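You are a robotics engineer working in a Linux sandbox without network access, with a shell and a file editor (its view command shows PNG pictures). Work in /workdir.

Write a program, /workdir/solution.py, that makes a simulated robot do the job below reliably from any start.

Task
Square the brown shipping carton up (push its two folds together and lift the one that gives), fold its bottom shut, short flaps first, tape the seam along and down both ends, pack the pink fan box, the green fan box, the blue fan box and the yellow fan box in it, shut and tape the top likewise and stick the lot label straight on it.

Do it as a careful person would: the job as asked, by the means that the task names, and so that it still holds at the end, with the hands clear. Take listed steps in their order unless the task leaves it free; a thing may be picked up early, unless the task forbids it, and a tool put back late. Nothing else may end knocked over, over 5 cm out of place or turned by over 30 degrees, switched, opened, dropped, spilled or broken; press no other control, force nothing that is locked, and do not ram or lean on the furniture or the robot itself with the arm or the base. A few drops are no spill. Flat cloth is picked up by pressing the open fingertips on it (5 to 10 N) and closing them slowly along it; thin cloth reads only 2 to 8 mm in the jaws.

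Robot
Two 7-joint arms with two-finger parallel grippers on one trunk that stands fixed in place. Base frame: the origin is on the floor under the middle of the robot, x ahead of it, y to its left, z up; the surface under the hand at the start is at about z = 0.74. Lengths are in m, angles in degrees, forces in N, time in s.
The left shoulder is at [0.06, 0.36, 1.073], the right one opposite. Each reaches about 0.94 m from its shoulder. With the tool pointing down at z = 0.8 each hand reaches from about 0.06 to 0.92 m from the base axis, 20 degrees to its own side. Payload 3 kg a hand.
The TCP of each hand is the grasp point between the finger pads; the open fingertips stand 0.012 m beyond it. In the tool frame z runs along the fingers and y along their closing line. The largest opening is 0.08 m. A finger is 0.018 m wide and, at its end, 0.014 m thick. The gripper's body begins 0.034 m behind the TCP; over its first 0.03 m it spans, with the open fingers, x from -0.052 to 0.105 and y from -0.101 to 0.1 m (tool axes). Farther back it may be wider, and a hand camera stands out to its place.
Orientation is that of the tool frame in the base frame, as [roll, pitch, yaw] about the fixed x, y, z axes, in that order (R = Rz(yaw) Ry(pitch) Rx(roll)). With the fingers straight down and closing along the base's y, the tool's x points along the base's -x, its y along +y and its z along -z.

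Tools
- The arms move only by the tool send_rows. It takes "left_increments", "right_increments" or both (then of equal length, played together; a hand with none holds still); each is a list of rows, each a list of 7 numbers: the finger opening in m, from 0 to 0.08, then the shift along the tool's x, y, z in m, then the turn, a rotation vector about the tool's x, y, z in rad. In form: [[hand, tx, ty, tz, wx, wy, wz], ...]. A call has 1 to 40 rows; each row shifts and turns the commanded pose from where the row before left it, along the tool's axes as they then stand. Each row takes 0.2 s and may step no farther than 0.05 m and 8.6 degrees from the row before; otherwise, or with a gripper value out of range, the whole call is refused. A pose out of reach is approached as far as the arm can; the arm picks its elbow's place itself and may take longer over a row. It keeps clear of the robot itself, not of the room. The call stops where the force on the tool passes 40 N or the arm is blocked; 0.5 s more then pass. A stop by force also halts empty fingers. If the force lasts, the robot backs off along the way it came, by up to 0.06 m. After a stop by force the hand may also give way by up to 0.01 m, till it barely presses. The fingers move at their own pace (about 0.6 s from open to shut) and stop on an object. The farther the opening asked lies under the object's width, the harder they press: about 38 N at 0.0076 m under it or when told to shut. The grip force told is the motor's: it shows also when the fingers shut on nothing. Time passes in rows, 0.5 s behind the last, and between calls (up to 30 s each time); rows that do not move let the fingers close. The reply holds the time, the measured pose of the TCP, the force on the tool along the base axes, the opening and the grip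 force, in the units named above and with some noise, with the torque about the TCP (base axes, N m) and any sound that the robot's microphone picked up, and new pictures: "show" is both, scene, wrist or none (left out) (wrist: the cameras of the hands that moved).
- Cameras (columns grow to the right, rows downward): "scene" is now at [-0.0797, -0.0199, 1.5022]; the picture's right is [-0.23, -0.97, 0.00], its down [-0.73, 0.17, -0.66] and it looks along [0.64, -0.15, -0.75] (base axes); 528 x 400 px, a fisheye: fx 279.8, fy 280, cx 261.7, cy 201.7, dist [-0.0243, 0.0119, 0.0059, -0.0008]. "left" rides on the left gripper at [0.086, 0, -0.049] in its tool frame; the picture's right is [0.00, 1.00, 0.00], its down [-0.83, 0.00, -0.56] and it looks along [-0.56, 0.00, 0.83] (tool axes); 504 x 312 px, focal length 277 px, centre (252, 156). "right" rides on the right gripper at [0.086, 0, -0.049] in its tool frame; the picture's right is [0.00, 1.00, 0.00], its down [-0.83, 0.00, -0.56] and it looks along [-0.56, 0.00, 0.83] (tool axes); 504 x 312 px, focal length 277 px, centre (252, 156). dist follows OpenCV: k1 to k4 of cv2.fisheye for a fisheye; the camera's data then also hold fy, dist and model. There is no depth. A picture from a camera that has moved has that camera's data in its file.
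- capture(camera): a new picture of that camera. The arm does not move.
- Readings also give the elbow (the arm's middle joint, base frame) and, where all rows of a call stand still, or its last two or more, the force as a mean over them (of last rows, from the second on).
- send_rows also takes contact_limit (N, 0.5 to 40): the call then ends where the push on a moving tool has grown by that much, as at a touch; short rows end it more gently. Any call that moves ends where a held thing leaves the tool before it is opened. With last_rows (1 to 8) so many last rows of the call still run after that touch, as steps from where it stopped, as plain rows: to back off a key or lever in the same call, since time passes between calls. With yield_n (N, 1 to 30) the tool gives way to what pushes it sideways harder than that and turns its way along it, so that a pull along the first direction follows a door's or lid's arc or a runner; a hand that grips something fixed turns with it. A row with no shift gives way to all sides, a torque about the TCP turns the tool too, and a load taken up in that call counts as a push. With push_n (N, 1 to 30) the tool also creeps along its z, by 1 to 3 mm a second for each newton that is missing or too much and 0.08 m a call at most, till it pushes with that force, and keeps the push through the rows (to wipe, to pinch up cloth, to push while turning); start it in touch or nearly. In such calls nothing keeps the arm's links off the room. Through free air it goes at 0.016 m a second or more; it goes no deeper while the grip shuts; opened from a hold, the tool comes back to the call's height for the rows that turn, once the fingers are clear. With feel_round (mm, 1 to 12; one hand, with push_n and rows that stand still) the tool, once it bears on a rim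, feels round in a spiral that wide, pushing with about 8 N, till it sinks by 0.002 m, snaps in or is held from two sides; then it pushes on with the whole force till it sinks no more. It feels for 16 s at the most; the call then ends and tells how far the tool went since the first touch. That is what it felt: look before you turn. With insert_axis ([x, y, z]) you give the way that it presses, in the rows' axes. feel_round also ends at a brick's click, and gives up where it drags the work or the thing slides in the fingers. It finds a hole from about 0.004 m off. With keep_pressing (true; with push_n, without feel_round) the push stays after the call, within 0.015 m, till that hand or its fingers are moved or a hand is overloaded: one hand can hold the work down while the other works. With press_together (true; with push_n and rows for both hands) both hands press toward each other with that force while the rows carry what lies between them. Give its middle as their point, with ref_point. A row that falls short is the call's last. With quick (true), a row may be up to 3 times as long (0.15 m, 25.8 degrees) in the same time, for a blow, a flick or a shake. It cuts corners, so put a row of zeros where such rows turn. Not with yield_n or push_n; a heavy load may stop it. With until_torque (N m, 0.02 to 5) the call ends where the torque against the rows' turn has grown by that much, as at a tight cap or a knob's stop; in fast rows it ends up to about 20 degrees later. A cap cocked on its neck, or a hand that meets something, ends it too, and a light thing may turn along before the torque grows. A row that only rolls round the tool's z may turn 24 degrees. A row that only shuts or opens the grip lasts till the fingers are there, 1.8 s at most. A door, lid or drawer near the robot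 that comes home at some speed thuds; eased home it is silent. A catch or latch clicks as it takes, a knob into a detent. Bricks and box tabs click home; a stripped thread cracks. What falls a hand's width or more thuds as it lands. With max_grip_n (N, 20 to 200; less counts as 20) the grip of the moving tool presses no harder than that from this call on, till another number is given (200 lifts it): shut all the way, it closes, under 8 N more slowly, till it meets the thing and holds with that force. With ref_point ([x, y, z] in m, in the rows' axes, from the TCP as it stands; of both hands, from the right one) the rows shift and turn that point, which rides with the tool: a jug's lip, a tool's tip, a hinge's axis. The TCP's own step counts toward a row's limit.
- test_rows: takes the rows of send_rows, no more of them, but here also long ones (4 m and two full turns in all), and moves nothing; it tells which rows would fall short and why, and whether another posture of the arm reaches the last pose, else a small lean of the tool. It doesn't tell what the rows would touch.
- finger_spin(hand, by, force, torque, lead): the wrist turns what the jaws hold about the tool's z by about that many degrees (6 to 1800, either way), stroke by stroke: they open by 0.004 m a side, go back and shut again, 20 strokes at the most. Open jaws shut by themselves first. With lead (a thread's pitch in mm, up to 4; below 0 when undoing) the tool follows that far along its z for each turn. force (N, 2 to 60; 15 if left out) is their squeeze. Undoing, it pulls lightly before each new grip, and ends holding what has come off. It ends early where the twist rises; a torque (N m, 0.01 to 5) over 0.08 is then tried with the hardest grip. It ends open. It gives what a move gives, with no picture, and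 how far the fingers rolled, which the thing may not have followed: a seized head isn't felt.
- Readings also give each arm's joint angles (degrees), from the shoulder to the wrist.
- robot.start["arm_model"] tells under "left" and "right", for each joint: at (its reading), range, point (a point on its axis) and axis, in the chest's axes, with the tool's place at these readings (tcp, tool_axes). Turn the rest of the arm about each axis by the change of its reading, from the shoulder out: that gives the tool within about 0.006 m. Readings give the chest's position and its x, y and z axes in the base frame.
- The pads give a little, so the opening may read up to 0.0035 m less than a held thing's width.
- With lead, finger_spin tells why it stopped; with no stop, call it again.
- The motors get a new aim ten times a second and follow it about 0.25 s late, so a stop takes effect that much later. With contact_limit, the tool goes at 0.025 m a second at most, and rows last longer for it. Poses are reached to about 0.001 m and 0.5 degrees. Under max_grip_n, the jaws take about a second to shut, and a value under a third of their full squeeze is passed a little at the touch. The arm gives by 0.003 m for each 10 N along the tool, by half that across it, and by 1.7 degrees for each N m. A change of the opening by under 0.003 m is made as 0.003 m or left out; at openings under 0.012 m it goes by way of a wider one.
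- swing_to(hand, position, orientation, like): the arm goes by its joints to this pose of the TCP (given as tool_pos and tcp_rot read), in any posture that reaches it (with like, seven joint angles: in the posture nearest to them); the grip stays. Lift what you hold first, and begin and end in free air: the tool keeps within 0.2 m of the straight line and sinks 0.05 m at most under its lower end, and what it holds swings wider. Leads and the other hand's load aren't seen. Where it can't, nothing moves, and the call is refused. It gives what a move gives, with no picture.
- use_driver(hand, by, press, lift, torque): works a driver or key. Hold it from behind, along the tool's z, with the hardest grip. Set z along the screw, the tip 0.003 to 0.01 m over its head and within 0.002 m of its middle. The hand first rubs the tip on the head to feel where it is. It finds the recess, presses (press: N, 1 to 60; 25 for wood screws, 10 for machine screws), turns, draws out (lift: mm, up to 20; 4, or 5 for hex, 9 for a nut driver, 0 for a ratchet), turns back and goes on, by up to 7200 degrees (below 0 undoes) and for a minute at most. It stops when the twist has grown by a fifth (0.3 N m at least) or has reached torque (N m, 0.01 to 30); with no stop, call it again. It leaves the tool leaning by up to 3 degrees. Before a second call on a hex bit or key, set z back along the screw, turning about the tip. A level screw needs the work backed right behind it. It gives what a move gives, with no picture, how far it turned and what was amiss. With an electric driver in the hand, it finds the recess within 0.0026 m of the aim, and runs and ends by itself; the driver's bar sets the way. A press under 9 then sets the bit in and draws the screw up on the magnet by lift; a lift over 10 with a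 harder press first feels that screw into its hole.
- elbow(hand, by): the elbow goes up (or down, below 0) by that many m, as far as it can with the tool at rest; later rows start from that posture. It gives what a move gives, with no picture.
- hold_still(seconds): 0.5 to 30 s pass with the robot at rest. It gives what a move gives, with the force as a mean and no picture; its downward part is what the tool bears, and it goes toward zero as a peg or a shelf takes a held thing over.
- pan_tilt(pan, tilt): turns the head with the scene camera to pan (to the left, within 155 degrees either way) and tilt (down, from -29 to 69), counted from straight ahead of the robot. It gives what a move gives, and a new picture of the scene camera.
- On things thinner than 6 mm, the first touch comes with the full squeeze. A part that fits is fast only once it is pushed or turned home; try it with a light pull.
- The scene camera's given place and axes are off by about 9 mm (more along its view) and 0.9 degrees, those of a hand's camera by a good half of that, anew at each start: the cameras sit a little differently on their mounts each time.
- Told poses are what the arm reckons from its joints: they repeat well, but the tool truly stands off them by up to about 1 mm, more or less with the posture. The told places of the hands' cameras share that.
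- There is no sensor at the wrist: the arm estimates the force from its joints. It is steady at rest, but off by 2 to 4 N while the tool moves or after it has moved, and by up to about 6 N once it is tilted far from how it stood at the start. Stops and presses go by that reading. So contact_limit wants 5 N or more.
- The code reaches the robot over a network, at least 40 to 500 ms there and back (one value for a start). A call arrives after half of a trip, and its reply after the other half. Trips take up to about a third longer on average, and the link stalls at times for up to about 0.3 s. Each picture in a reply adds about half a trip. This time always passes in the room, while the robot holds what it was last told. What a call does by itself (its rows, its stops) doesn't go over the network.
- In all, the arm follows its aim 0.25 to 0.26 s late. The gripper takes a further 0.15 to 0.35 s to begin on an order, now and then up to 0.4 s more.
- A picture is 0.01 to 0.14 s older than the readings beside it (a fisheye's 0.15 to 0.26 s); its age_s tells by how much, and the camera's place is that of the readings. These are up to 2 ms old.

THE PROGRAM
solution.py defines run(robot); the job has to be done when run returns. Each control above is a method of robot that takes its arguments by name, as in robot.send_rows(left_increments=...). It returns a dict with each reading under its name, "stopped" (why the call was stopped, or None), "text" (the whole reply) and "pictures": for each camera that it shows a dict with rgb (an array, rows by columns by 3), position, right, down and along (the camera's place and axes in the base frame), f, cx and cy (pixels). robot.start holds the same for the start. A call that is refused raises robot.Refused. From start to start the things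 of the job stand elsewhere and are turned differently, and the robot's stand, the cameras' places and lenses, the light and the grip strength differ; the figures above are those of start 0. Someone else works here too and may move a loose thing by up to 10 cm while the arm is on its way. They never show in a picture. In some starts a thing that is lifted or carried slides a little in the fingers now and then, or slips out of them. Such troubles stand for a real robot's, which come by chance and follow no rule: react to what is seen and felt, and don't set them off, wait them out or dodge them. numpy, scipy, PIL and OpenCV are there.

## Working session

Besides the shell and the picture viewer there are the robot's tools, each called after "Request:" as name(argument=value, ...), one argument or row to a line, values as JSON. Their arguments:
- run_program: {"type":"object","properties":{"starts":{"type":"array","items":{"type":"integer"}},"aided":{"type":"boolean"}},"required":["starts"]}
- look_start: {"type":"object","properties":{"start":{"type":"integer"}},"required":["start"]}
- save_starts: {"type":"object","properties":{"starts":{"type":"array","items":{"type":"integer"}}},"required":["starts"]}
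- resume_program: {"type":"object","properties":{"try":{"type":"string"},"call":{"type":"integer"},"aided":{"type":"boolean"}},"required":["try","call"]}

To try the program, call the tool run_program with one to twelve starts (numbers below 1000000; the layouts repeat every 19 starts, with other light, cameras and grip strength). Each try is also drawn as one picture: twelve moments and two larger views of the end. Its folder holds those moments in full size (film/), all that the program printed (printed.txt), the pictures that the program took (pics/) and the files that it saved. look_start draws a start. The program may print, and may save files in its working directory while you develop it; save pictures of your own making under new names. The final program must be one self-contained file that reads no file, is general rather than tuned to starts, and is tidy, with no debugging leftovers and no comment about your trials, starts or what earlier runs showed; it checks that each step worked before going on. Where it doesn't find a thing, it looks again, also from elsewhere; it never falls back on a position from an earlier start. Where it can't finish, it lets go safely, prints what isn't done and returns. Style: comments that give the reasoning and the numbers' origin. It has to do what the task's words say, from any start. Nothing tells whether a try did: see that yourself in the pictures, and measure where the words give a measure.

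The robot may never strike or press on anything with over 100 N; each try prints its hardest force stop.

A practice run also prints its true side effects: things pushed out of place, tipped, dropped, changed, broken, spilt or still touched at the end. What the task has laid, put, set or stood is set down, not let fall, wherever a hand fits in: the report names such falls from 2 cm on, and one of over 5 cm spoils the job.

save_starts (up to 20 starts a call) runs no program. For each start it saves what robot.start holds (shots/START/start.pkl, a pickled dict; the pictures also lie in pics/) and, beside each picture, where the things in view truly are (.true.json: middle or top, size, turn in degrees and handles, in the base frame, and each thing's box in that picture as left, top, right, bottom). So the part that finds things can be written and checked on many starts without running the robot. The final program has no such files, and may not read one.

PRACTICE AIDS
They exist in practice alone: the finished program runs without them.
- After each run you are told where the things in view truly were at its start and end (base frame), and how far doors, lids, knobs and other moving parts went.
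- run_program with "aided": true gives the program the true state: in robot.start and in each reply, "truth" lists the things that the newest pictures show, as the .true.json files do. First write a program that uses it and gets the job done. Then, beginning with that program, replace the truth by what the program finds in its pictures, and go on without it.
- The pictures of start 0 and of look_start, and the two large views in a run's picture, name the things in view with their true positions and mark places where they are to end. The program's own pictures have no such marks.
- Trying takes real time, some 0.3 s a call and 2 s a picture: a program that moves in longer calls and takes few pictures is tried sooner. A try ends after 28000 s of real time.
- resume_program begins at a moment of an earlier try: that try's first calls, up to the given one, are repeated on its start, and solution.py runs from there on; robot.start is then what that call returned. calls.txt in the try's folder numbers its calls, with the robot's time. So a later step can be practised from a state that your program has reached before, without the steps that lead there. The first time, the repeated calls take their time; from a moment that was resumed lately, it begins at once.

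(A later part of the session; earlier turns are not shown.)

```bash
cd /workdir && sed -n 1,306p src/g_job.py
```

```text
# ---------------------------------------------------------------- the job

OPEN, FOLDED, SHUT = (0, 0, 0, 0), (88, 50, 88, 50), (90, 90, 90, 90)
# For each box in turn: the end it goes to, where it is set down, and where its inner side is then pushed to.
PLACES = ((-1, 0.027, 0.07), (1, 0.027, 0.07), (-1, 0.027, 0.024), (1, 0.022, None))
# Each hand sees its half of the table from three sides: the point looked at, and the headings.
VIEWS = {"left": ((0.54, 0.08, TABLE), (-170, -80, 30)), "right": ((0.54, -0.35, TABLE), (170, 80, -30))}


def apart(spot, other):
    """How far two spots differ; a turn counts as the way of a point 0.1 out."""
    return np.linalg.norm((spot - other)[:2]) + 0.1 * abs(math.radians(wrap(spot[2] - other[2])))


def aligned(spot, like):
    """The spot of a thing that looks the same from both ends, with the heading nearer to that of another."""
    return np.append(spot[:2], like[2] + wrap(spot[2] - like[2], 180))


def within_reach(hand, pose):
    """A pose in free air, drawn towards the shoulder till the arm reaches it at ease."""
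    inward = heading(bearing(SHOULDER[hand] - pose.position))
    poses = [pose.moved(inward * distance) for distance in np.arange(0, 0.25, 0.02)]
    return next((near for near in poses if posture(hand, near.position, near.R)[1] >= MARGIN), pose)


def joints_for(hand, pose, wrist=None):
    """The best posture for a pose, or the one whose last joint is nearest to an angle."""
    options = [joints for joints, _ in postures(hand, pose.position, pose.R)]
    if not options:
        raise Trouble(f"the {hand} arm cannot reach {pose.position.round(2)}")
    return options[0] if wrist is None else min(options, key=lambda joints: abs(joints[6] - wrist))


def both(make, *keys):
    """The two hands' paths through the poses `make(side, *key)`."""
    return {hand: [make(side, *key) for key in keys] for hand, side in SIDE.items()}


def found(thing, share=0.5):
    """A rightly placed shape finds edges under 0.7 to 1 of its outline, a wrong one under far less."""
    return thing.match > share and thing.evidence >= 12


class Job:
    def __init__(self, robot):
        self.rig = Rig(robot)
        self.table = self.carton = self.gun = self.label = self.leaflet = self.work = None  # spots
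        self.boxes, self.offered = {}, None  # the spots of the fan boxes on the table, and the last one taken to the carton
        self.stance, self.skew, self.flaps = None, 0, OPEN  # the flat carton has no stance
        self.pictures = []  # those of the latest look
        self.gun_home, self.gun_out, self.hold = None, False, NOMINAL_HOLD  # it is out from being lifted till it is back home
        self.label_on = "feeder"  # then "hand", then "carton"
        self.put_back = None  # how to get rid of what a hand holds, should trouble come

    # ------------------------------------------------------------ getting about

    def swing(self, **goals):
        """Swings each hand to its (pose, posture). One that finds no way tries again when the other has moved."""
        barred = [hand for hand, goal in goals.items() if not self.rig.swing(hand, *goal)]
        for hand in barred:
            if not self.rig.swing(hand, *goals[hand]):
                raise Trouble(f"the {hand} arm finds no way to {goals[hand][0].position.round(2)}")

    def glide(self, step=0.04, **poses):
        """Straight through free air; an arm that winds itself up to a joint's end on the way swings the rest."""
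        try:
            self.rig.move(**poses, step=step)
        except FellShort:
            self.swing(**{hand: (pose, joints_for(hand, pose)) for hand, pose in poses.items()})

    def rise(self, *hands, to=CLEAR_Z):
        low = {hand: within_reach(hand, self.rig.aim[hand].raised(to)) for hand in hands if self.rig.aim[hand].position[2] < to - 0.005}
        if low:
            self.glide(**low)

    def fly(self, over=CLEAR_Z, wrist=None, **paths):
        """Up to a height, through free air and down to the start of each hand's path, and along it."""
        self.rise(*paths, to=over)
        starts = {hand: path if isinstance(path, Pose) else path[0] for hand, path in paths.items()}
        self.swing(**{hand: (within_reach(hand, pose.raised(max(over, pose.position[2]))), joints_for(hand, pose, wrist))
                      for hand, pose in starts.items()})
        self.rig.move(**paths)

    def park(self, *hands):
        away = {hand: PARK[hand] for hand in hands if np.linalg.norm(self.rig.aim[hand].position - PARK[hand].position) > 0.005}
        if away:
            self.fly(**away)

    def let_go(self):
        """After trouble the hands draw back along their fingers, put back what they hold and go to their parking places."""
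        rig = self.rig
        for hand in HANDS:
            with contextlib.suppress(Trouble):
                pose = rig.aim[hand] = rig.pose(hand).opened(rig.aim[hand].opening)
                if pose.position[2] < CLEAR_Z - 0.005:
                    rig.move(**{hand: pose.moved(Z * 0.01 - pose.R[:, 2] * 0.03)}, step=0.01, loose=True)
        if self.put_back:
            with contextlib.suppress(Dropped):
                self.put_back()
            self.put_back = None
        for hand in HANDS:
            with contextlib.suppress(Trouble):
                self.park(hand)

    # ------------------------------------------------------------ looking

    def outlooks(self):
        """Pictures of the table from one place after another, for as long as they are asked for."""
        self.park(*HANDS)
        yield self.rig.picture("scene")
        for hand, (target, yaws) in VIEWS.items():
            for yaw in yaws:
                self.fly(**{hand: gaze(np.array(target), yaw, 0.48)})
                yield self.rig.picture(hand)
            self.park(hand)

    def locate(self, what, finder, pictures=()):
        """Searches the whole table for a thing, in the given pictures and then in new ones."""
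        for picture in itertools.chain(pictures, self.outlooks()):
            with contextlib.suppress(Trouble):
                thing = finder(picture, self.table)
                fit([thing], [picture])
                if found(thing):
                    self.park(*HANDS)
                    return thing
        raise Trouble(f"{what} was not found")

    def locate_box(self, colour, pictures=()):
        """Of a box's two headings, the one nearer to ahead suits the wrist's last joint."""
        box = self.locate(f"the {colour} fan box", partial(find_box, colour), pictures)
        box.values[2] = wrap(box.values[2] + 10, 180) - 10
        return box

    def refit(self, thing, *cameras, steps=(0.02, 0.02, 10), variants=((),)):
        """Fits a thing to new pictures. Someone may have moved it by 0.1 m, so the search starts all round."""
        self.pictures = [self.rig.picture(name) for name in cameras]
        shifts = (0, -0.04, 0.04, -0.08, 0.08)
        guesses = [(*shifted(thing.spot, along, left), *more) for along in shifts for left in shifts for more in variants]
        search(thing, self.pictures, guesses, steps)
        fit([thing], self.pictures)
        return found(thing)

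    def still_there(self, thing, *cameras):
        """From close up a camera sees so little of a thing that a search would slide along it, so it is only fitted."""
        fit([thing], [self.rig.picture(name) for name in cameras], (0.01, 0.005, 0.003))
        return found(thing)

    def survey(self):
        """Finds everything, and learns how the cameras sit on their mounts from seeing it all from many sides."""
        self.rig.call("pan_tilt", pan=-12, tilt=48)
        pictures = list(self.outlooks())
        self.table = find_table(pictures[0])
        carton = self.locate("the flat carton", find_flat_carton, pictures)
        gun, label = self.locate("the tape gun", find_gun, pictures), self.locate("the label", find_label, pictures)
        boxes = [self.locate_box(colour, pictures) for colour in BOX_COLOURS]
        if crease_side(carton.spot, pictures[:1]) < 0:
            carton.values[2] += 180
        fit([carton, gun, label, *boxes], pictures, (0.03, 0.02, 0.008, 0.004), list(self.rig.cameras.values()))
        self.table = find_table(pictures[0])
        leaflet = find_leaflet(pictures[0], self.table)
        fit([leaflet], pictures[:1])
        self.carton, self.gun, self.label, self.leaflet = carton.spot, gun.spot, label.spot, leaflet.spot
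        self.carton[2] = 85 + wrap(self.carton[2] - 85)
        self.boxes, self.gun_home = {box.colour: box.spot for box in boxes}, self.gun

    def carton_shape(self):
        if self.stance is None:
            return lying("card", FLAT_CARTON, self.carton)
        return made_up(self.stance, self.carton, self.flaps, self.skew)

    def measure(self):
        """Looks at the carton with the head and from beyond both ends, and takes its spot, skew and flaps from that."""
        flat = self.stance is None
        for turn in (0, -30, 30):
            carton = self.carton_shape()
            seen_as = (*self.carton[:2], (85 if flat else self.carton[2]) + turn)
            views = {hand: within_reach(hand, watching(side, seen_as, 0.8 if flat else 0.87)) for hand, side in SIDE.items()}
            self.fly(left=views["left"].opened(0 if self.label_on == "hand" else 0.08), right=views["right"])
            steps = (0.02, 0.02, 10) if flat else (0.02, 0.02, 10, 0 if self.stance.shut else 8, 20, 20, 20, 20)
            skews = [(skew,) for skew in (0, 25, 50, 70, 85)] if self.stance == TUBE else [()]  # it may have sunk back
            if self.refit(carton, "scene", *HANDS, steps=steps, variants=skews):
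                break
        else:
            if not flat:
                raise Trouble("the carton does not stand as it should")
            carton = self.locate("the flat carton", find_flat_carton)
        self.carton = aligned(carton.spot, self.carton)
        if not flat:
            self.skew, self.flaps = carton.values[3], np.minimum(carton.values[4:], 90)

    def confirm(self):
        """A last look before the hands touch the carton."""
        carton = self.carton_shape()
        carton.spread[3:] = 1
        if not (self.refit(carton, "scene") or self.refit(carton, "scene", *HANDS)) or apart(carton.spot, self.carton) > 0.02:
            raise Trouble("the carton is not where it was")

    # ------------------------------------------------------------ making room

    def fixed_blocks(self):
        """What has to stay where it is."""
        return feeder_blocks(self.label) + leaflet_blocks(self.leaflet) + gun_blocks(self.gun)

    def blocks_around(self, colour):
        """All that lies on the table but one box."""
        others = [box_block(spot) for other, spot in self.boxes.items() if other != colour]
        return self.fixed_blocks() + others + [carton_block(self.carton, self.stance)]

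    def pick_box(self, colour, choose):
        """Grips a fan box as `choose(spot)` says, looking at it from above and again just before the fingers go round it."""
        rig = self.rig
        for _ in range(6):
            grip = choose(self.boxes[colour])
            self.fly(left=on_box(self.boxes[colour], grip).raised(0.9))
            for z, look in ((0.9, self.refit), (0.815, self.still_there)):
                spot = self.boxes[colour]
                rig.move(left=[on_box(spot, grip).raised(rig.aim["left"].position[2]), on_box(spot, grip).raised(z)])
                box = lying(colour, FAN_BOX, spot)
                seen = look(box, "left", "scene")
                self.boxes[colour] = aligned((box if seen else self.locate_box(colour)).spot, spot)
                if not seen or apart(self.boxes[colour], spot) > 0.012:
                    break
            else:
                pose = on_box(self.boxes[colour], grip)
                with contextlib.suppress(Touched):
                    rig.move(left=[pose.raised(0.81), pose], step=0.005, contact_limit=10)
                    if 0.033 < rig.grip("left", 0, 20) < 0.049:  # the box is 0.045 wide, or 0.038 on its side
                        self.put_back = partial(self.return_box, self.boxes[colour], grip)
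                        return grip
                    rig.grip("left", pose.opening)
        raise Trouble(f"the {colour} fan box could not be picked up")

    def carry_box(self, pose):
        """Takes the box to a pose, level with it or higher, and turning the way that the wrist's last joint allows."""
        rig = self.rig
        height = max(pose.position[2], rig.aim["left"].position[2])
        upward = [rig.aim["left"].raised(0.87)] if rig.aim["left"].position[2] < 0.87 else []
        rig.move(left=[*upward, within_reach("left", rig.aim["left"].raised(height))], step=0.02)
        start, over = rig.aim["left"], within_reach("left", pose.raised(height))
        change = joints_for("left", pose) - rig.joints("left")
        middle = between(start, over, 0.5)._replace(R=rot(Z, (change[6] - change[0] - change[2]) / 2) @ start.R)
        try:
            rig.move(left=[way.opened(0) for way in (middle, over, pose)], step=0.03)
        except FellShort:
            self.fly(left=pose.opened(0))
        if rig.opening("left") < 0.03:
            raise Dropped("the box has slipped out")

    def set_box_down(self, spot, grip):
        pose = on_box(spot, grip)
        self.carry_box(pose.raised(0.87))
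        self.rig.move(left=pose.opened(0).raised(0.83))
        with contextlib.suppress(Touched):  # a box that has slid in the fingers meets the table sooner
            self.rig.move(left=pose.opened(0), step=0.005, contact_limit=8)
        self.rig.grip("left", pose.opening)
        self.put_back = None
        self.rise("left")

    def return_box(self, spot, grip):
        """From anywhere, the carton included."""
        if self.rig.opening("left") > 0.03:
            self.rise("left", to=1.0)
            self.set_box_down(spot, grip)

    def slide_box(self, colour):
        """Draws a box out of a tight place with a fingertip on its top."""
        pose, shift = plan_slide(self.boxes[colour], self.table, self.blocks_around(colour))
        self.fly(left=[pose.raised(0.9), pose.moved(Z * 0.02)])
        self.rig.move(left=[pose, pose.moved(shift), pose.moved(shift + Z * 0.02)], step=0.005)

    def move_box(self, colour, taken):
        """Works towards a box lying clear of the spheres `taken`, where it is easy to pick up for packing."""
        blocks, goals = self.blocks_around(colour), []

        def choose(spot):
            grip = plan_grip(spot, OTHER_GRIPS, blocks)
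            goals.append(plan_box_place(spot, grip, taken, self.table, blocks))
            return grip

        try:
            grip = self.pick_box(colour, choose)
            self.set_box_down(goals[-1], grip)
        except NoRoom:
            self.slide_box(colour)
        except Dropped:  # it is then looked for with the others
            self.put_back = None

    def locate_boxes(self):
        self.park(*HANDS)
        scene = self.rig.picture("scene")
        self.boxes = {colour: self.locate_box(colour, [scene]).spot for colour in self.boxes}

    def clear_away(self, *uses):
        """Moves the boxes that are in the way of some uses of space, beginning with the outermost."""
        taken = np.concatenate([filled(use)[0] for use in uses])
        for _ in range(9):
            self.locate_boxes()
            in_the_way = [colour for colour, spot in self.boxes.items() if gap(taken, [box_block(spot)]) < ROOM]
            if not in_the_way:
                return
            self.move_box(max(in_the_way, key=lambda colour: self.boxes[colour][1]), taken)
        raise Trouble("the fan boxes could not be cleared away")
```

```bash
cd /workdir && sed -n 420,438p src/g_job.py; echo ...; sed -n 512,852p src/g_job.py
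```

```text
            raise
        rig.move(**both(at_end, *[(last + Z * 0.035 * (1 - share), goal[2], 0, CLASPED, 6 + (turn.tilt - 6) * min(1, share * 1.15))
                                  for share in np.linspace(0, 1, 13)[1:]]), step=0.003)
        self.carton, self.stance, self.flaps = goal, turn.after, OPEN
        self.unclasp(last, turn.tilt)

    def fetch(self):
        """The arms have room to work on the carton only near the work spot, so one that has strayed is carried back."""
        if apart(self.carton, self.work) < 0.025:
            return
        start, work, height = self.carton, self.work, self.stance.height + 0.025
        self.clasp(axes(start, height)[0], 0, 25)
        for spot, lift, step in ((start, 0.03, 0.008), (work, 0.03, 0.008), (work, 0, 0.003)):  # it sags by half of the lift
            self.rig.move(**both(at_end, (axes(spot, height + lift)[0], spot[2], 0, CLASPED, 25)), step=step, turn=2)
        self.carton = work
        self.unclasp(axes(work, height)[0], 25)

    # ------------------------------------------------------------ flaps

...
        if min(self.flaps[::2]) < 60 or self.flaps[3] < 35:
            raise Trouble("the short flaps have not stayed down")

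    def fold_long_top_flaps(self):
        """The right hand presses the far flap home and so holds the carton against the push on the near one."""
        rig, descents = self.rig, self.fly_over_long_flaps((0, 30))
        rig.move(right=descents["right"])
        rig.move(right=self.long_flap_path(-1, (35,), (50,), (60,), (66, 0.05), (75, 0.05), (85, 0.05), (90, 0.05, -0.006)), step=0.008)
        rig.move(left=descents["left"])
        keys = [(angle,) for angle in range(0, 61, 10)] + [(angle, 0.047) for angle in (66, 75, 86)]
        rig.move(left=self.long_flap_path(1, *keys), step=0.008)
        self.release_long_flaps()

    # ------------------------------------------------------------ tape

    def sight_gun(self):
        """Brings the open fingers over the gun's handle, looking on the way down, and tells if the gun has stayed put."""
        rig = self.rig
        self.fly(right=pivoting(self.gun, NOMINAL_HOLD, 0).opened(0.05).raised(0.92))
        for z, look in ((0.92, self.refit), (0.815, self.still_there)):
            spot = self.gun
            pose = pivoting(spot, NOMINAL_HOLD, 0).opened(0.05)
            rig.move(right=[pose.raised(rig.aim["right"].position[2]), pose.raised(z)])
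            gun = lying("gun", GUN + Z * GUN_Z, spot)
            seen = look(gun, "right", "scene")
            self.gun = (gun if seen else self.locate("the tape gun", find_gun)).spot
            if not seen or apart(self.gun, spot) > 0.012:
                return False
        return True

    def pick_gun(self):
        """Grips the handle loosely, lets the gun swing nose down in the jaws, and then grips it hard."""
        rig = self.rig
        self.park("right")
        for _ in range(5):
            if not self.sight_gun():
                continue
            if not self.gun_out and apart(self.gun, self.gun_home) > 0.025:  # someone has given it a new place
                self.gun_home = self.gun
            pose = pivoting(self.gun, NOMINAL_HOLD, 0).opened(0.05)
            with contextlib.suppress(Touched, Dropped):
                rig.move(right=[pose.raised(0.81), pose], step=0.005, contact_limit=10)
                if 0.016 < rig.grip("right", 0, 20) < 0.028:  # the handle is 0.022 wide
                    self.gun_out = True
                    rig.move(right=[pivoting(self.gun, NOMINAL_HOLD, pitch) for pitch in np.linspace(0, NOMINAL_HOLD[0], 16)[1:]], step=0.012)
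                    if rig.grip("right", 0) > 0.016:
                        self.hold, self.put_back = NOMINAL_HOLD, self.withdraw_gun
                        return
            rig.grip("right", 0.05)
        raise Trouble("the tape gun could not be picked up")

    def measure_hold(self):
        """The gun may have slid in the jaws, so the left camera sees how it sits."""
        rig, (left, right) = self.rig, showing(self.carton, self.stance).values()
        rig.move(right=[right.raised(max(right.position[2], rig.aim["right"].position[2])), right], step=0.025)
        self.fly(left=[watching(1, self.carton), left])
        gun, pictures = carried("gun", GUN, rig.pose("right"), gun_holding, self.hold, (6, 0.006, 0.004)), [rig.picture("left")]
        rig.move(left=watching(1, self.carton))
        search(gun, pictures, [(self.hold[0] + turn, *self.hold[1:]) for turn in range(-20, 21, 5)], (3, 0.006, 0))
        fit([gun], pictures, (0.008, 0.005, 0.003))
        if not found(gun, 0.3):  # the tape and the roller are left out of its shape, and hide part of it from here
            raise Trouble("the tape gun does not sit in the hand as it should")
        self.hold = gun.values

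    def return_gun(self):
        """Stands the gun on its nose at its place and lets it swing down flat in the loose jaws."""
        rig, hold = self.rig, self.hold
        upright = pivoting(self.gun_home, hold, hold[0])
        rig.move(right=[within_reach("right", upright.moved(Z * 0.1)), upright.moved(Z * 0.035)], step=0.03)
        with contextlib.suppress(Touched):  # a gun that has drooped meets the table sooner
            rig.move(right=upright.moved(Z * 0.002), step=0.004, contact_limit=10)
        rig.grip("right", 0, 20)
        rig.move(right=[pivoting(self.gun_home, hold, pitch) for pitch in np.linspace(hold[0], 0, 16)[1:]], step=0.012, loose=True)
        rig.grip("right", 0.05)
        self.gun, self.gun_out, self.put_back = self.gun_home, False, None
        self.rise("right")

    def withdraw_gun(self):
        """From anywhere: the gun, which hangs 0.27 under its hand, goes home high up once the left hand is out of the way."""
        if self.rig.opening("right") > 0.016:
            self.rise("right", to=1.3)
            if self.rig.aim["left"].position[2] < 1.05:
                with contextlib.suppress(Trouble):
                    self.release_carton(0.08)  # flaps without tape spring up by 0.06
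            self.glide(right=within_reach("right", pivoting(self.gun_home, self.hold, self.hold[0]).raised(1.3)), step=0.03)
            self.return_gun()

    def follow_carton(self, *cameras):
        """The empty carton sways or slides under the hands, and the tape takes only within 0.012 of the seam."""
        carton = lying("card", SHUT_CARTON + Z * LEVELS[self.stance][2], self.carton)
        pictures = [self.rig.picture(name) for name in cameras]
        search(carton, pictures, [carton.values], (0.008, 0.008, 4))
        fit([carton], pictures, (0.01, 0.005, 0.003))
        if not found(carton, 0.35) or apart(carton.spot, self.carton) > 0.045:  # the gun hides much of it
            raise Trouble("the carton is not where it was")
        self.carton = carton.spot

    def hold_carton(self, along):
        """The left hand presses the long flaps down with about 19 N.

        It first swings into a posture whose wrist bulges away from the gun; a swing sags, so that is done beside the carton.
        """
        holder = partial(holding, self.carton, self.stance, along)
        self.fly(left=[holder(47, 0.025).moved(-axes(self.carton)[2] * out) for out in (0.13, 0)], over=TABLE, wrist=-175)
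        self.rig.move(left=[*map(holder, (47, 54, 62, 70, 80, 90)), holder(90, -0.012)], step=0.004, turn=2)
        if self.rig.pose("left").position[2] > holder(90, 0.004).position[2]:
            raise Trouble("the long flaps do not lie flat")
        self.follow_carton(*HANDS)

    def release_carton(self, height=0.02):
        """Straight towards the robot at first, which keeps the hand's camera 0.02 from the gun."""
        lifted = self.rig.aim["left"].raised(LEVELS[self.stance][2] + 0.015 + height)
        self.rig.move(left=[lifted, lifted.moved(Z * 0.005 - axes(self.carton)[2] * 0.13)], step=0.02)
        self.glide(left=standing_by(self.carton, self.stance), step=0.02)

    def start_strip(self, turn, held_at):
        """The left hand holds the flaps and the carton while the roller climbs an end and comes down on the seam.

        The climb works the handle out of the jaws by up to 0.015, so the roller is lowered till tape is heard coming off.
        """
        rig, hold = self.rig, self.hold
        self.hold_carton(held_at)
        spot = shifted(self.carton, 0, 0, turn)
        rig.move(right=[rolling(spot, self.stance, hold, *key) for key in ((0.18, 0, -78), (0.17, -0.05, -83))], step=0.008)
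        rig.move(right=up_the_end(spot, self.stance, hold, rig.readings["right_finger_force"]), step=0.003, turn=2)
        for slide in np.arange(0.017, -0.008, -0.003):
            self.hold = hold - np.array([0, slide, 0])
            rig.move(right=rolling(spot, self.stance, self.hold, 0.11, ON_SEAM, STEEP, 4), step=0.004)
            if "rip" in rig.readings["heard"]:
                return self.release_carton()
        self.hold = hold
        raise Trouble("the tape does not stick")

    def tape_from_left(self):
        """Up the left end and along the seam; lifting the gun then tears the tape on its blade."""
        rig = self.rig
        rig.move(right=gun_approach(self.carton, self.stance, self.hold), step=0.03)
        self.start_strip(0, -0.075)
        self.follow_carton("right")
        gun, way = partial(rolling, self.carton, self.stance, self.hold), np.linspace((0.105, STEEP), (-0.115, -55), 10)
        rig.move(right=[gun(along, ON_SEAM, pitch, 5.8) for along, pitch in way], step=0.008)
        rig.move(right=gun(-0.17, 0.08, -55), step=0.008)
        self.flaps = SHUT

    def tape_from_right(self):
        """Up the right end and lapped over the first strip."""
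        rig, turning = self.rig, gun_turning(self.carton, self.stance, self.hold)
        beside = rolling(shifted(self.carton, 0, 0, 180), self.stance, self.hold, 0.18, 0, -80)
        rig.move(right=[gun_approach(self.carton, self.stance, self.hold)[0], *turning, beside], step=0.02)
        self.start_strip(180, 0.06)
        gun = partial(rolling, shifted(self.carton, 0, 0, 180), self.stance, self.hold)
        rig.move(right=[gun(0.105, ON_SEAM, STEEP, 5.8), gun(0.08, ON_SEAM, STEEP, 5.8), gun(0.085, 0.1, STEEP)], step=0.008)
        rig.move(right=turning[::-1], step=0.02)

    def tape(self):
        """Tapes till nothing is bare. The tape should run 0.06 down the ends; if after five goes it does not, 0.04 will do."""
        for leg in (0.06,) * 5 + (0.04,) * 3:
            bare = bare_parts(self.carton, LEVELS[self.stance][2], leg, self.pictures)
            if not bare and not self.gun_out:
                return
            self.fetch()
            self.pick_gun()
            self.rig.move(right=self.rig.aim["right"].moved(Z * 0.06), step=0.015)
            self.measure_hold()
            for strip, needed in ((self.tape_from_left, bare - {"right end"}), (self.tape_from_right, "right end" in bare)):
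                if not needed:
                    continue
                if self.hold[1] < -0.139 or not 75 < self.hold[0] < 95:  # the handle, which ends at -0.152, has worked loose
                    break
                self.confirm()
                self.fly(left=standing_by(self.carton, self.stance))
                strip()
                self.measure_hold()
            self.return_gun()
            self.measure()
        raise Trouble("the tape does not stick")

    # ------------------------------------------------------------ packing

    def packed(self):
        """The colours that the left hand sees inside the carton, from above it."""
        self.fly(left=inside(self.carton, 1.02, 0, opening=0.08))
        picture = self.rig.picture("left")
        floor = grid(self.carton, np.arange(-0.115, 0.116, 0.005), np.arange(-0.08, 0.081, 0.005), 0.785)
        # A box's top covers 230 of these points; print and shadows take up to half of them.
        return [colour for colour in BOX_COLOURS if picture.sample(picture.mask(colour) * picture.clear, floor).sum() > 40]

    def pack(self, colour):
        """The first two boxes go to the ends, the others between them."""
        for _ in range(7):
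            if self.offered == colour and colour in self.packed():  # it may have got there in spite of trouble
                self.boxes.pop(colour, None)
                return self.measure()
            self.fetch()
            self.locate_boxes()
            try:
                grip = self.pick_box(colour, lambda spot: plan_grip(spot, PACKING_GRIPS, self.blocks_around(colour)))
                self.offered = colour
                self.lay_in(colour, grip, *PLACES[-len(self.boxes)])
            except NoRoom:
                self.move_box(colour, rims(self.carton_shape().quads()))
            except Dropped:
                self.put_back = None
        raise Trouble(f"the {colour} fan box could not be packed")

    def lay_in(self, colour, grip, side, along, pushed_to):
        rig = self.rig

        def at(z, along, roll=0, opening=0.0, across=0.027):
            return inside(self.carton, z, side * along, across, side * roll, opening)

        self.carry_box(at(0.99, 0.014, 13))
        box = carried(colour, FAN_BOX, rig.pose("left"), box_holding, (grip[1], grip[3], 0), (0.01, 0.005, 8))
        fit([box], [rig.picture("left")])
        # Box and hand share the 0.17 between the long walls only if it is held 0.009 to 0.045 beyond its middle.
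        if found(box) and not (0.011 < box.values[0] < 0.043 and abs(box.values[2]) < 12):
            return self.put_back()
        # The hand's body is nearly as long as the carton, so it gets off the middle only by leaning.
        rig.move(left=at(0.84, 0.014, 13), step=0.012)
        for along in (along, along - 0.006):  # a finger that lands on a packed box tries again nearer to the middle
            with contextlib.suppress(Touched):
                rig.move(left=[at(0.825, along, 13), at(0.783, along, 13)], step=0.005, contact_limit=10)
            if rig.pose("left").position[2] < 0.798:
                break
        rig.move(left=rig.pose("left").opened(0))  # this takes the wrist off a flap that it may have come to rest on
        rig.grip("left", 0.058)
        self.put_back = None
        rig.move(left=[at(0.815, along - 0.005, 13, 0.058), at(0.83, 0, 0, 0.058)], step=0.008)
        if pushed_to:  # the fingers go down shut beside the box and push it by opening
            opening = min(0.08, 2 * pushed_to)
            first, last = along - 0.039, pushed_to - 0.014 - opening / 2
            rig.grip("left", 0)
            with contextlib.suppress(Touched):
                rig.move(left=[at(0.82, first), at(0.777, first, across=0.024)], step=0.005, contact_limit=10)
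                shares = *np.linspace(0.1, 1, 10), 1, 1
                rig.move(left=[at(0.777, first + (last - first) * share, 0, opening * share, 0.024) for share in shares], loose=True)
            rig.move(left=at(0.8, last - 0.006, 0, opening - 0.01), step=0.01, loose=True)
        rig.move(left=at(1.0, 0, 0, None), step=0.03)

    # ------------------------------------------------------------ the label

    def sight_label(self):
        """Looks at the label from where the left hand is, and tells if it lies where it was thought to."""
        spot, label = self.label, lying("white", LABEL, self.label)
        seen = self.refit(label, "left", "scene")
        self.label = aligned((label if seen else self.locate("the label", find_label)).spot, spot)
        return seen and apart(self.label, spot) < 0.012

    def peel_label(self):
        """Slides the carton aside if need be, pinches the label's loose end and peels it off the feeder."""
        rig = self.rig
        for _ in range(4):
            self.fly(left=gaze(np.append(self.label[:2], LABEL_Z), self.label[2], 0.34, 15))
            if not self.sight_label():
                continue
            goal = plan_labelling(self.carton, self.label, self.table, self.fixed_blocks())
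            if goal is not self.carton:
                self.drag(goal, LEVELS[UPRIGHT][2] - 0.003)
            self.park("right")
            before = peeling(self.label, -0.035, 0.04)
            self.fly(left=[before.moved(Z * 0.12), before.moved(Z * 0.03)])
            if self.sight_label():
                break
        else:
            raise Trouble("the label does not stay in its place")
        rig.move(left=[peeling(self.label, pulled, 0.04) for pulled in (-0.035, 0)], step=0.005, contact_limit=10)
        rig.grip("left", 0)
        rig.move(left=[peeling(self.label, pulled) for pulled in (0.02, 0.06, 0.115)], step=0.004)
        rig.move(left=rig.aim["left"].moved(Z * 0.06 - heading(self.label[2]) * 0.03), step=0.01)
        self.park("left")
        left_behind = lying("white", LABEL, self.label)
        fit([left_behind], [rig.picture("scene")])
        if found(left_behind):
            raise Trouble("the label has stayed on the feeder")
        self.label_on = "hand"

    def lay_label(self):
        """The left hand lays the hanging end on and pays the label out; the right one holds that end down."""
        rig, lay, dab = self.rig, partial(laying, self.carton), partial(dabbing, self.carton)
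        self.fly(left=lay(0, 0.181), right=dab(-0.1, 0.1))
        self.confirm()
        rig.move(left=lay(0, 0.096), step=0.02)
        # The fingertips stay 0.099, the label's free length, from where its end has come down.
        way = (-0.0105, 0.0874), (-0.001, 0.076), (0.007, 0.0655), (0.0145, 0.055), (0.021, 0.045), (0.026, 0.032), (0.031, 0.028)
        rig.move(left=[lay(*key) for key in way], step=0.004)
        rig.move(right=[dab(-0.08, 0.04), dab(-0.052, 0.012)], step=0.02)
        rig.move(right=[dab(-0.052, -0.003), dab(-0.052, 0.005), dab(-0.03, 0.005), dab(-0.03, -0.003)], step=0.003)
        rig.grip("left", 0.014)
        self.label_on = "carton"
        rig.move(left=[lay(0.055, 0.028, 0.014), lay(0.09, 0.03, 0.014)], step=0.003)
        rig.move(left=lay(0.2, 0.15, 0.014))

    def stick_label(self):
        rig = self.rig
        if self.label_on == "feeder":
            self.peel_label()
        if self.label_on == "hand":
            self.lay_label()
        else:
            self.fly(right=dabbing(self.carton, -0.03, 0.03))
        for along in (-0.01, 0.01, 0.03, 0.045):
            rig.move(right=[rig.aim["right"].moved(Z * 0.015), *[dabbing(self.carton, along, z) for z in (0.012, -0.003)]], step=0.005)
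        self.measure()
        label = lying("white", LABEL + Z * (LEVELS[UPRIGHT][2] - LABEL_Z), shifted(self.carton, 0, -LABEL_ACROSS))
        fit([label], self.pictures)
        if not found(label) or abs(label.spot[2] - self.carton[2]) > 5:
            raise Trouble("the label does not lie straight on the carton")

    def attempt(self, step):
        """Does a step; after trouble the hands let go, the carton is looked at anew and the step is begun again."""
        for tries_left in (3, 2, 1, 0):
            try:
                if tries_left < 3 and self.carton is not None:
                    self.measure()
                return step()
            except Trouble as trouble:
                self.let_go()
                if not tries_left:
                    raise
                print(f"Trying again because {trouble}.")

    def steps(self):
        return [("look at the table", self.survey), ("square the carton up", self.square_up),
                ("stand it bottom up", partial(self.turn, TURNS[0])), ("fold the short bottom flaps", self.fold_short_flaps),
                ("fold the long bottom flaps", self.fold_long_flaps), ("tape the bottom", self.tape),
                ("lay it on its side", partial(self.turn, TURNS[1])), ("stand it upright", partial(self.turn, TURNS[2])),
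                *[(f"pack the {colour} fan box", partial(self.pack, colour)) for colour in BOX_COLOURS],
                ("fold the short top flaps", self.fold_short_top_flaps), ("fold the long top flaps", self.fold_long_top_flaps),
                ("tape the top", self.tape), ("stick the label on", self.stick_label),
                ("clear the hands", partial(self.park, *HANDS))]


def run(robot):
    job = Job(robot)
    steps = job.steps()
    for i, (_, step) in enumerate(steps):
        try:
            job.attempt(step)
        except Trouble as trouble:
            print(f"Stopped because {trouble}. Not done: " + "; ".join(name for name, _ in steps[i:]) + ".")
            return
```

```bash
cd /workdir && cat src/e_poses.py
```

```text
# ---------------------------------------------------------------- the hands' poses for each piece of work
# In these, `side` is +1 for the left hand or end and -1 for the right one. A finger's edge is 0.009 from its middle.

EDGE = 0.009
CLEAR_Z = 1.1  # hands swing about above the leaflet and the carton's tallest stance, both about 1.01
PARK = {"left": Pose(np.array([0.40, 0.40, 1.14]), down(-50)), "right": Pose(np.array([0.36, -0.58, 1.16]), down(40))}


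def gaze(target, yaw, distance, lean=0):
    """Turns the hand's camera, which looks 34 degrees off the fingers, on a point."""
    R = down(yaw, lean)
    return Pose(target - distance * leaning(heading(yaw), 34 + lean) - R @ [0.086, 0, -0.049], R, 0.08)


def watching(side, spot, height=0.87):
    """Sees the carton, top and end wall, from beyond one end, and leaves the head its view."""
    return gaze(np.append(spot[:2], height), spot[2] + 90 + 90 * side, 0.42, 8)


def dragging(start, goal, share, height, offset=(0, 0)):
    """Both hands' shut fingers on a carton that is dragged, about a point off its middle; they are abreast half way.

    The left hand leans for more reach, and the right one turns its thin side to it.
    """
    middle = axes(shifted(start + (goal - start) * share, *offset), height)[0]
    across = 80 + (goal[2] - start[2]) * (share - 0.5)
    left, right = (middle + side * 0.09 * heading(across) for side in (1, -1))
    away = heading(bearing(left - SHOULDER["left"]))
    return {"left": tip_at(left, frame(leaning(away, 20), away), 0.0, -EDGE), "right": tip_at(right, down(across), 0.0)}


def at_fold(side, spot, along, height, lean, flank):
    """A point of the fingers' flank (x, z in the tool's frame) at a fold of the carton; the hand leans to the left."""
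    middle, e, f = axes(spot, height)
    R = frame(leaning(-e, lean), side * e)
    return Pose(middle + e * along - f * 0.015 - R @ [flank[0], 0, flank[1]], R, 0.04)


END_WALL, RAISED = 0.17, 72  # up to this angle of the end walls the left fingertips have room at the lower fold


def lower_wall(angle):
    """How far along the flat carton's e the lower wall's middle lies once the end walls stand at an angle."""
    return 0.0815 - END_WALL * (1 - cosd(min(angle, RAISED)))


def leaning_over(spot, angle, radius=0.1695):
    """The right hand on the tube's upper right edge, with the end walls at an angle; `spot` is the flat carton's.

    The fingers just touch at a radius of 0.1745 round the lower right edge; less presses the tube onto the table.
    """
    along = lower_wall(RAISED) - 0.12 - radius * cosd(angle - 4)
    return at_fold(-1, spot, along, TABLE + BOARD + radius * sind(angle - 4), 30, (0, 0))


def raising(side, spot, angle, squeeze, up=0.0):
    """The right fold goes straight up while the left hand follows the other; beyond RAISED it goes over to the left.

    From 40 degrees on the hands lean: the left one stays clear of its wall, the right one comes to rest on its edge.
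    Past 81 degrees the left hand backs off, but still keeps the tube from sliding away.
    """
    lean = min(30, max(0, angle - 40))
    if side > 0:
        along = lower_wall(angle) + 0.1225 + 0.0014 * max(0, angle - 81)
        # Leaning fingertips that rub on the table dig in, so they rise by 0.002 once the wall gives them a hold.
        height = np.interp(angle, (20, 40), (0.7415, 0.7435)) + 2 * EDGE * sind(0.8 * lean)
        pose = at_fold(1, spot, along, height, 0.8 * lean, (-EDGE, 0.012))
    elif angle <= RAISED:
        pose = at_fold(-1, spot, -0.2055, max(0.7535, 0.7475 + END_WALL * sind(angle)), lean, (-EDGE, 0))
    else:
        pose = leaning_over(spot, angle, np.interp(angle, (82, 102), (0.179, 0.1695)))  # pressed sooner, the fold jams
    return pose.moved(Z * up - side * squeeze * heading(spot[2]))


def at_end(side, point, azimuth, roll, half, tilt=6):
    """Fingertips against an end wall, `half` from the middle. Rolling from -90 to 0 turns the near side up.

    The left hand lags by 15 degrees, which lifts the far end of its body over the label feeder.
    """
    e = heading(azimuth)
    up = rot(e, roll - 15 * (side > 0)) @ Z
    tilt *= cosd(roll)
    R = frame(-side * e * cosd(tilt) - up * sind(tilt), up)
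    return tip_at(point + side * e * half + up * EDGE, R, 0.02, EDGE)


class Turn(NamedTuple):
    """A quarter turn: the grip (towards the robot, up) from the carton's middle, and how far beyond the work spot it lands."""
    before: Stance
    after: Stance
    grip: tuple
    beyond: float
    tilt: float  # the hands rise to this as they set the carton down, to keep the wrists off the table's things


TURNS = (Turn(TUBE, BOTTOM_UP, (0.02, 0.061), 0, 6), Turn(BOTTOM_UP, ON_SIDE, (0.02, 0.0235), 0.043, 6),
         Turn(ON_SIDE, UPRIGHT, (0.028, 0.058), 0, 25))
TURN_Z = 1.02  # the carton's far corner swings 0.22 under the grip
CLASPED = 0.1175  # the fingertips' distance from the middle of a carton that they carry


def landing(turn, work):
    return np.append(work[:2] + axes(work)[2][:2] * turn.beyond, work[2])


def turn_grips(turn, start, goal):
    near, up = turn.grip
    return (axes(start, turn.before.height + up)[0] - axes(start)[2] * near,
            axes(goal, turn.after.height + near + 0.0005)[0] + axes(goal)[2] * up)


# Heights of the short flaps' hinges, of the long flaps' hinges and of the shut flaps' face.
LEVELS = {BOTTOM_UP: (0.923, 0.927, 0.929), UPRIGHT: (0.841, 0.843, 0.845)}
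HINGE_ALONG, HINGE_ACROSS = 0.122, 0.087


def inside(spot, z, along, across=0.027, roll=0, opening=None):
    """Fingers down, closing along the seam. At 0.027 across, camera and body just fit between the long flaps."""
    middle, e, f = axes(spot, z)
    return Pose(middle + e * along + f * across, frame(leaning(e, roll), -f), opening)


def on_short_flap(side, spot, inward, height):
    """The back of the inner finger, 0.054 from the TCP, inside and above a short bottom flap's hinge."""
    return inside(spot, LEVELS[BOTTOM_UP][0] + height + 0.012, side * (HINGE_ALONG - inward + 0.054), opening=0.08)


def at_corner(side, spot, inward, height, across, roll, opening=0.08, far=False):
    """From beyond an end, one finger on the short top flap (the near one, or the far one's pad), one by the far flap."""
    middle, e, f = axes(spot, LEVELS[UPRIGHT][0] + height)
    up = rot(e, roll) @ Z
    R = frame(-side * e * cosd(20) - up * sind(20), up)
    finger = (opening / 2 if far else -opening / 2 - 0.014) * np.sign(R[:, 1] @ f)
    return tip_at(middle + side * e * (HINGE_ALONG - inward) + f * across, R, opening, -EDGE, finger)


def on_long_flap(side, spot, stance, angle, radius=0.062, off=0.0):
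    """Fingertips on a long flap that stands at an angle: the left hand has the near one, the right hand the far one.

    Each hand keeps to its own side, for the arms to pass, and they lean apart as their fingertips come together.
    """
    middle, e, f = axes(spot, LEVELS[stance][1])
    inward = side * f
    normal = Z * sind(angle) - inward * cosd(angle)
    tip = middle + side * e * 0.025 - inward * HINGE_ACROSS + (inward * sind(angle) + Z * cosd(angle)) * radius
    R = rot(normal, 15 * cosd(angle)) @ frame(leaning(inward, min(25, 5 + angle / 3)), -inward)
    return tip_at(tip + normal * (0.002 + off), R, 0.06, -EDGE if angle < 65 else EDGE)


def holding(spot, stance, along, angle, off=0.0):
    """The left hand astride the seam, leaning out of the gun's way, a finger on each long flap as these stand at an angle.

    Fingers that had to slide on the flaps would jam them like an arch or drag the carton along. So the hand turns and
    shuts to keep each finger on one point of its flap, 0.074 from the hinge and 0.023 before or behind the hand's middle.
    """
    across = HINGE_ACROSS - 0.074 * sind(angle)
    middle, e, _ = axes(spot, LEVELS[stance][2] + 0.074 * cosd(angle) + off)
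    away = -heading(spot[2] + bearing((across, 0.023)))
    return tip_at(middle + e * along, frame(leaning(away, 40), away), min(0.08, 2 * math.hypot(across, 0.023)), -EDGE)


def standing_by(spot, stance):
    """Where the left hand waits while the gun passes. It leans in line with its arm, for an unmistakable posture."""
    middle, e, f = axes(spot, LEVELS[stance][2] + 0.06)
    point = middle + e * 0.02 - f * 0.18
    away = heading(bearing(point - SHOULDER["left"]))
    return tip_at(point, frame(leaning(away, 28), away), 0.08, -EDGE)


# The jaws hold the gun's handle; a `hold` is the gun's pitch in them and the TCP's x and z in the gun's frame.
NOMINAL_HOLD = (85, -0.1255, 0)  # the handle's tail then just swings past the palm
NOSE, ROLLER, ROLLER_RADIUS = np.array([0.1535, -0.017, -0.029]), np.array([0.1415, -0.0505, 0]), 0.012
# The tape sticks under 4 N, but the handle pries the jaws open at 0.032 N m per N of grip. Going up an end, the gun's
# weight helps, the more the farther it leans over the carton; going down, it would hinder. So each end gets a strip that
# starts low on it. CLIMB has the roller's depths, the leans at which the gun's side plate clears the edge, and shares of
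# the angle by which the hand turns against the gun. That keeps growing, as pried jaws press only while they open.
CLIMB = (0.051, 11.5, 0.3), (0.051, 11.5, 0.55), (0.042, 14.3, 0.8), (0.035, 16.8, 0.9), (0.025, 20, 0.95), (0.008, 21, 1)
STEEP = -70  # the gun's pitch at the corner
ON_SEAM = ROLLER_RADIUS - 0.004  # the flaps give by about this much


def gun_holding(hold):
    return Pose(np.array([hold[1], -0.017, hold[2]]), rot(Y, -hold[0]) @ down(0), 0.0)


def pivoting(spot, hold, pitch):
    """The hand on the handle while the gun, nose on the table, is pitched up and turns in the loose jaws.

    Part of the turn comes from leaning the hand, which saves reach; but the more the gun then leans, the more it droops.
    """
    def hand(pitch, share):
        lean, lever = max(0, pitch - 15) * share, gun_holding(hold).position - NOSE
        return Pose(place(rot(Y, pitch - lean) @ lever + NOSE + Z * GUN_Z, spot), down(spot[2], lean), 0.0)

    shares = np.arange(0.2, 0.55, 0.05)
    return hand(pitch, next((s for s in shares if posture("right", *hand(hold[0], s).moved(Z * 0.06)[:2])[1] >= 4), shares[-1]))


def rolling(spot, stance, hold, along, height, pitch, push=0):
    """The gun's roller at a place by the seam, pressing down with `push`. At a pitch of 0 its nose points along e."""
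    middle, e, f = axes(spot, LEVELS[stance][2] + height)
    gun, hand = rot(f, pitch) @ np.column_stack([e, Z, f]), gun_holding(hold)
    lever = gun @ (ROLLER - hand.position)
    # Measured give in m per N: the arm's and the card's, and the wrist's across the long lever of the gun.
    soft = np.cross(f, unit(lever))
    return Pose(middle + e * along - lever - push * (0.0007 * Z + 0.0029 * soft * soft[2]), gun @ hand.R, 0.0)


def showing(spot, stance):
    """The gun hangs low over the table beyond the right end; the left camera looks along its side plate, which then hides nothing."""
    return {"left": gaze(axes(shifted(spot, -0.27, -0.04), 0.94)[0], spot[2] + 180, 0.34, 29),
            "right": rolling(shifted(spot, 0, -0.02), stance, NOMINAL_HOLD, -0.28, 0.8 - LEVELS[stance][2], -75)}


def gun_approach(spot, stance, hold):
    """From the right, over the raised flaps, to beside the left end.

    It passes nearer the robot, to stay in reach, and ends farther from it, to let the left hand in.
    """
    way = (-0.27, 0.06, -75, 0), (-0.15, 0.08, -55, 0.06), (0, 0.08, -55, 0), (0.17, 0.075, -60, 0), (0.19, 0.01, -72, -0.07)
    return [rolling(spot, stance, hold, *key).moved(-nearer * axes(spot)[2]) for *key, nearer in way]


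def gun_turning(spot, stance, hold):
    """The gun hangs beyond the right end and turns half round, the way that the wrist's last joint allows."""
    return [rolling(shifted(spot, -0.2, 0, turn), stance, hold, 0, 0.06, -85) for turn in (0, 90, 180)]


def up_the_end(spot, stance, hold, grip):
    """The roller's way up the end at the spot's head, which gives by 0.003, and over the seam.

    4 N take 3 degrees of the wrist's give, and a grip of 22 N has to be pried by 12 degrees more. At the top the push is
    eased and the roller lifted, since pried jaws would leave it behind the edge.
    """
    gun, most = partial(rolling, spot, stance, hold), np.interp(grip, (22, 36), (17, 9))
    path = []
    for depth, lean, share in (*CLIMB, (*CLIMB[-1][:2], 0)):
        pose = gun(HALF_LENGTH + ROLLER_RADIUS - 0.003, -depth, lean - 90)
        path.append(pose._replace(R=rot(axes(spot)[2], -most * share) @ pose.R))
    return [*path, gun(0.137, 0.012, STEEP), gun(0.128, 0.026, STEEP), gun(0.11, 0.026, STEEP)]


# A `grip` on a fan box: camera at its tail (0) or head (180), TCP beyond its middle, lean, TCP's height.
PACKING_GRIPS = [(flip, 0.018, 0, 0.771) for flip in (0, 180)]
OTHER_GRIPS = [(flip, offset, lean, z) for lean in (0, 12, -12, 24, -24) for z in (0.771, 0.776)
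               for offset in (0.016, -0.016, 0.034, -0.034) for flip in (0, 180)]


def on_box(spot, grip):
    flip, offset, lean, z = grip
    return Pose(np.append(spot[:2], z) + heading(spot[2] + flip) * offset, down(spot[2] + flip, lean), 0.066)


def box_holding(values):
    """The hand in a box's frame: the TCP beyond its middle, the TCP's height, and how far the box has tilted."""
    return on_box((0, 0, 0), (0, values[0], values[2], values[1]))


def with_label(tip, direction, slope, opening):
    """Fingers along a direction and sloping down, one above and one below the label; the camera is on their right."""
    return tip_at(tip, frame(leaning(direction, 90 - slope), np.cross(direction, Z)), opening)


def peeling(label, pulled, opening=0.0):
    """Pinches the label 0.015 in from its loose end and peels it at 50 degrees; `pulled` is below 0 on the way in."""
    middle, u, _ = axes(label, LABEL_Z + 0.006)
    way = u if pulled < 0 else u * (1 - cosd(50)) + Z * sind(50)
    return with_label(middle - u * (LABEL_HALF[0] - 0.015) + way * pulled, u, 36 + min(6, max(0, pulled * 400)), opening)


LABEL_ACROSS = 0.043  # the middle of the far top flap, where the leaflet shows the label


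def laying(spot, along, height, opening=0.0):
    middle, e, f = axes(spot, LEVELS[UPRIGHT][2] + height)
    return with_label(middle + f * LABEL_ACROSS + e * along, -e, 55, opening)


def dabbing(spot, along, height):
    middle, e, f = axes(spot, LEVELS[UPRIGHT][2] + height)
    return tip_at(middle + f * LABEL_ACROSS + e * along, frame(leaning(e, 25), -e), 0.03, EDGE)
```

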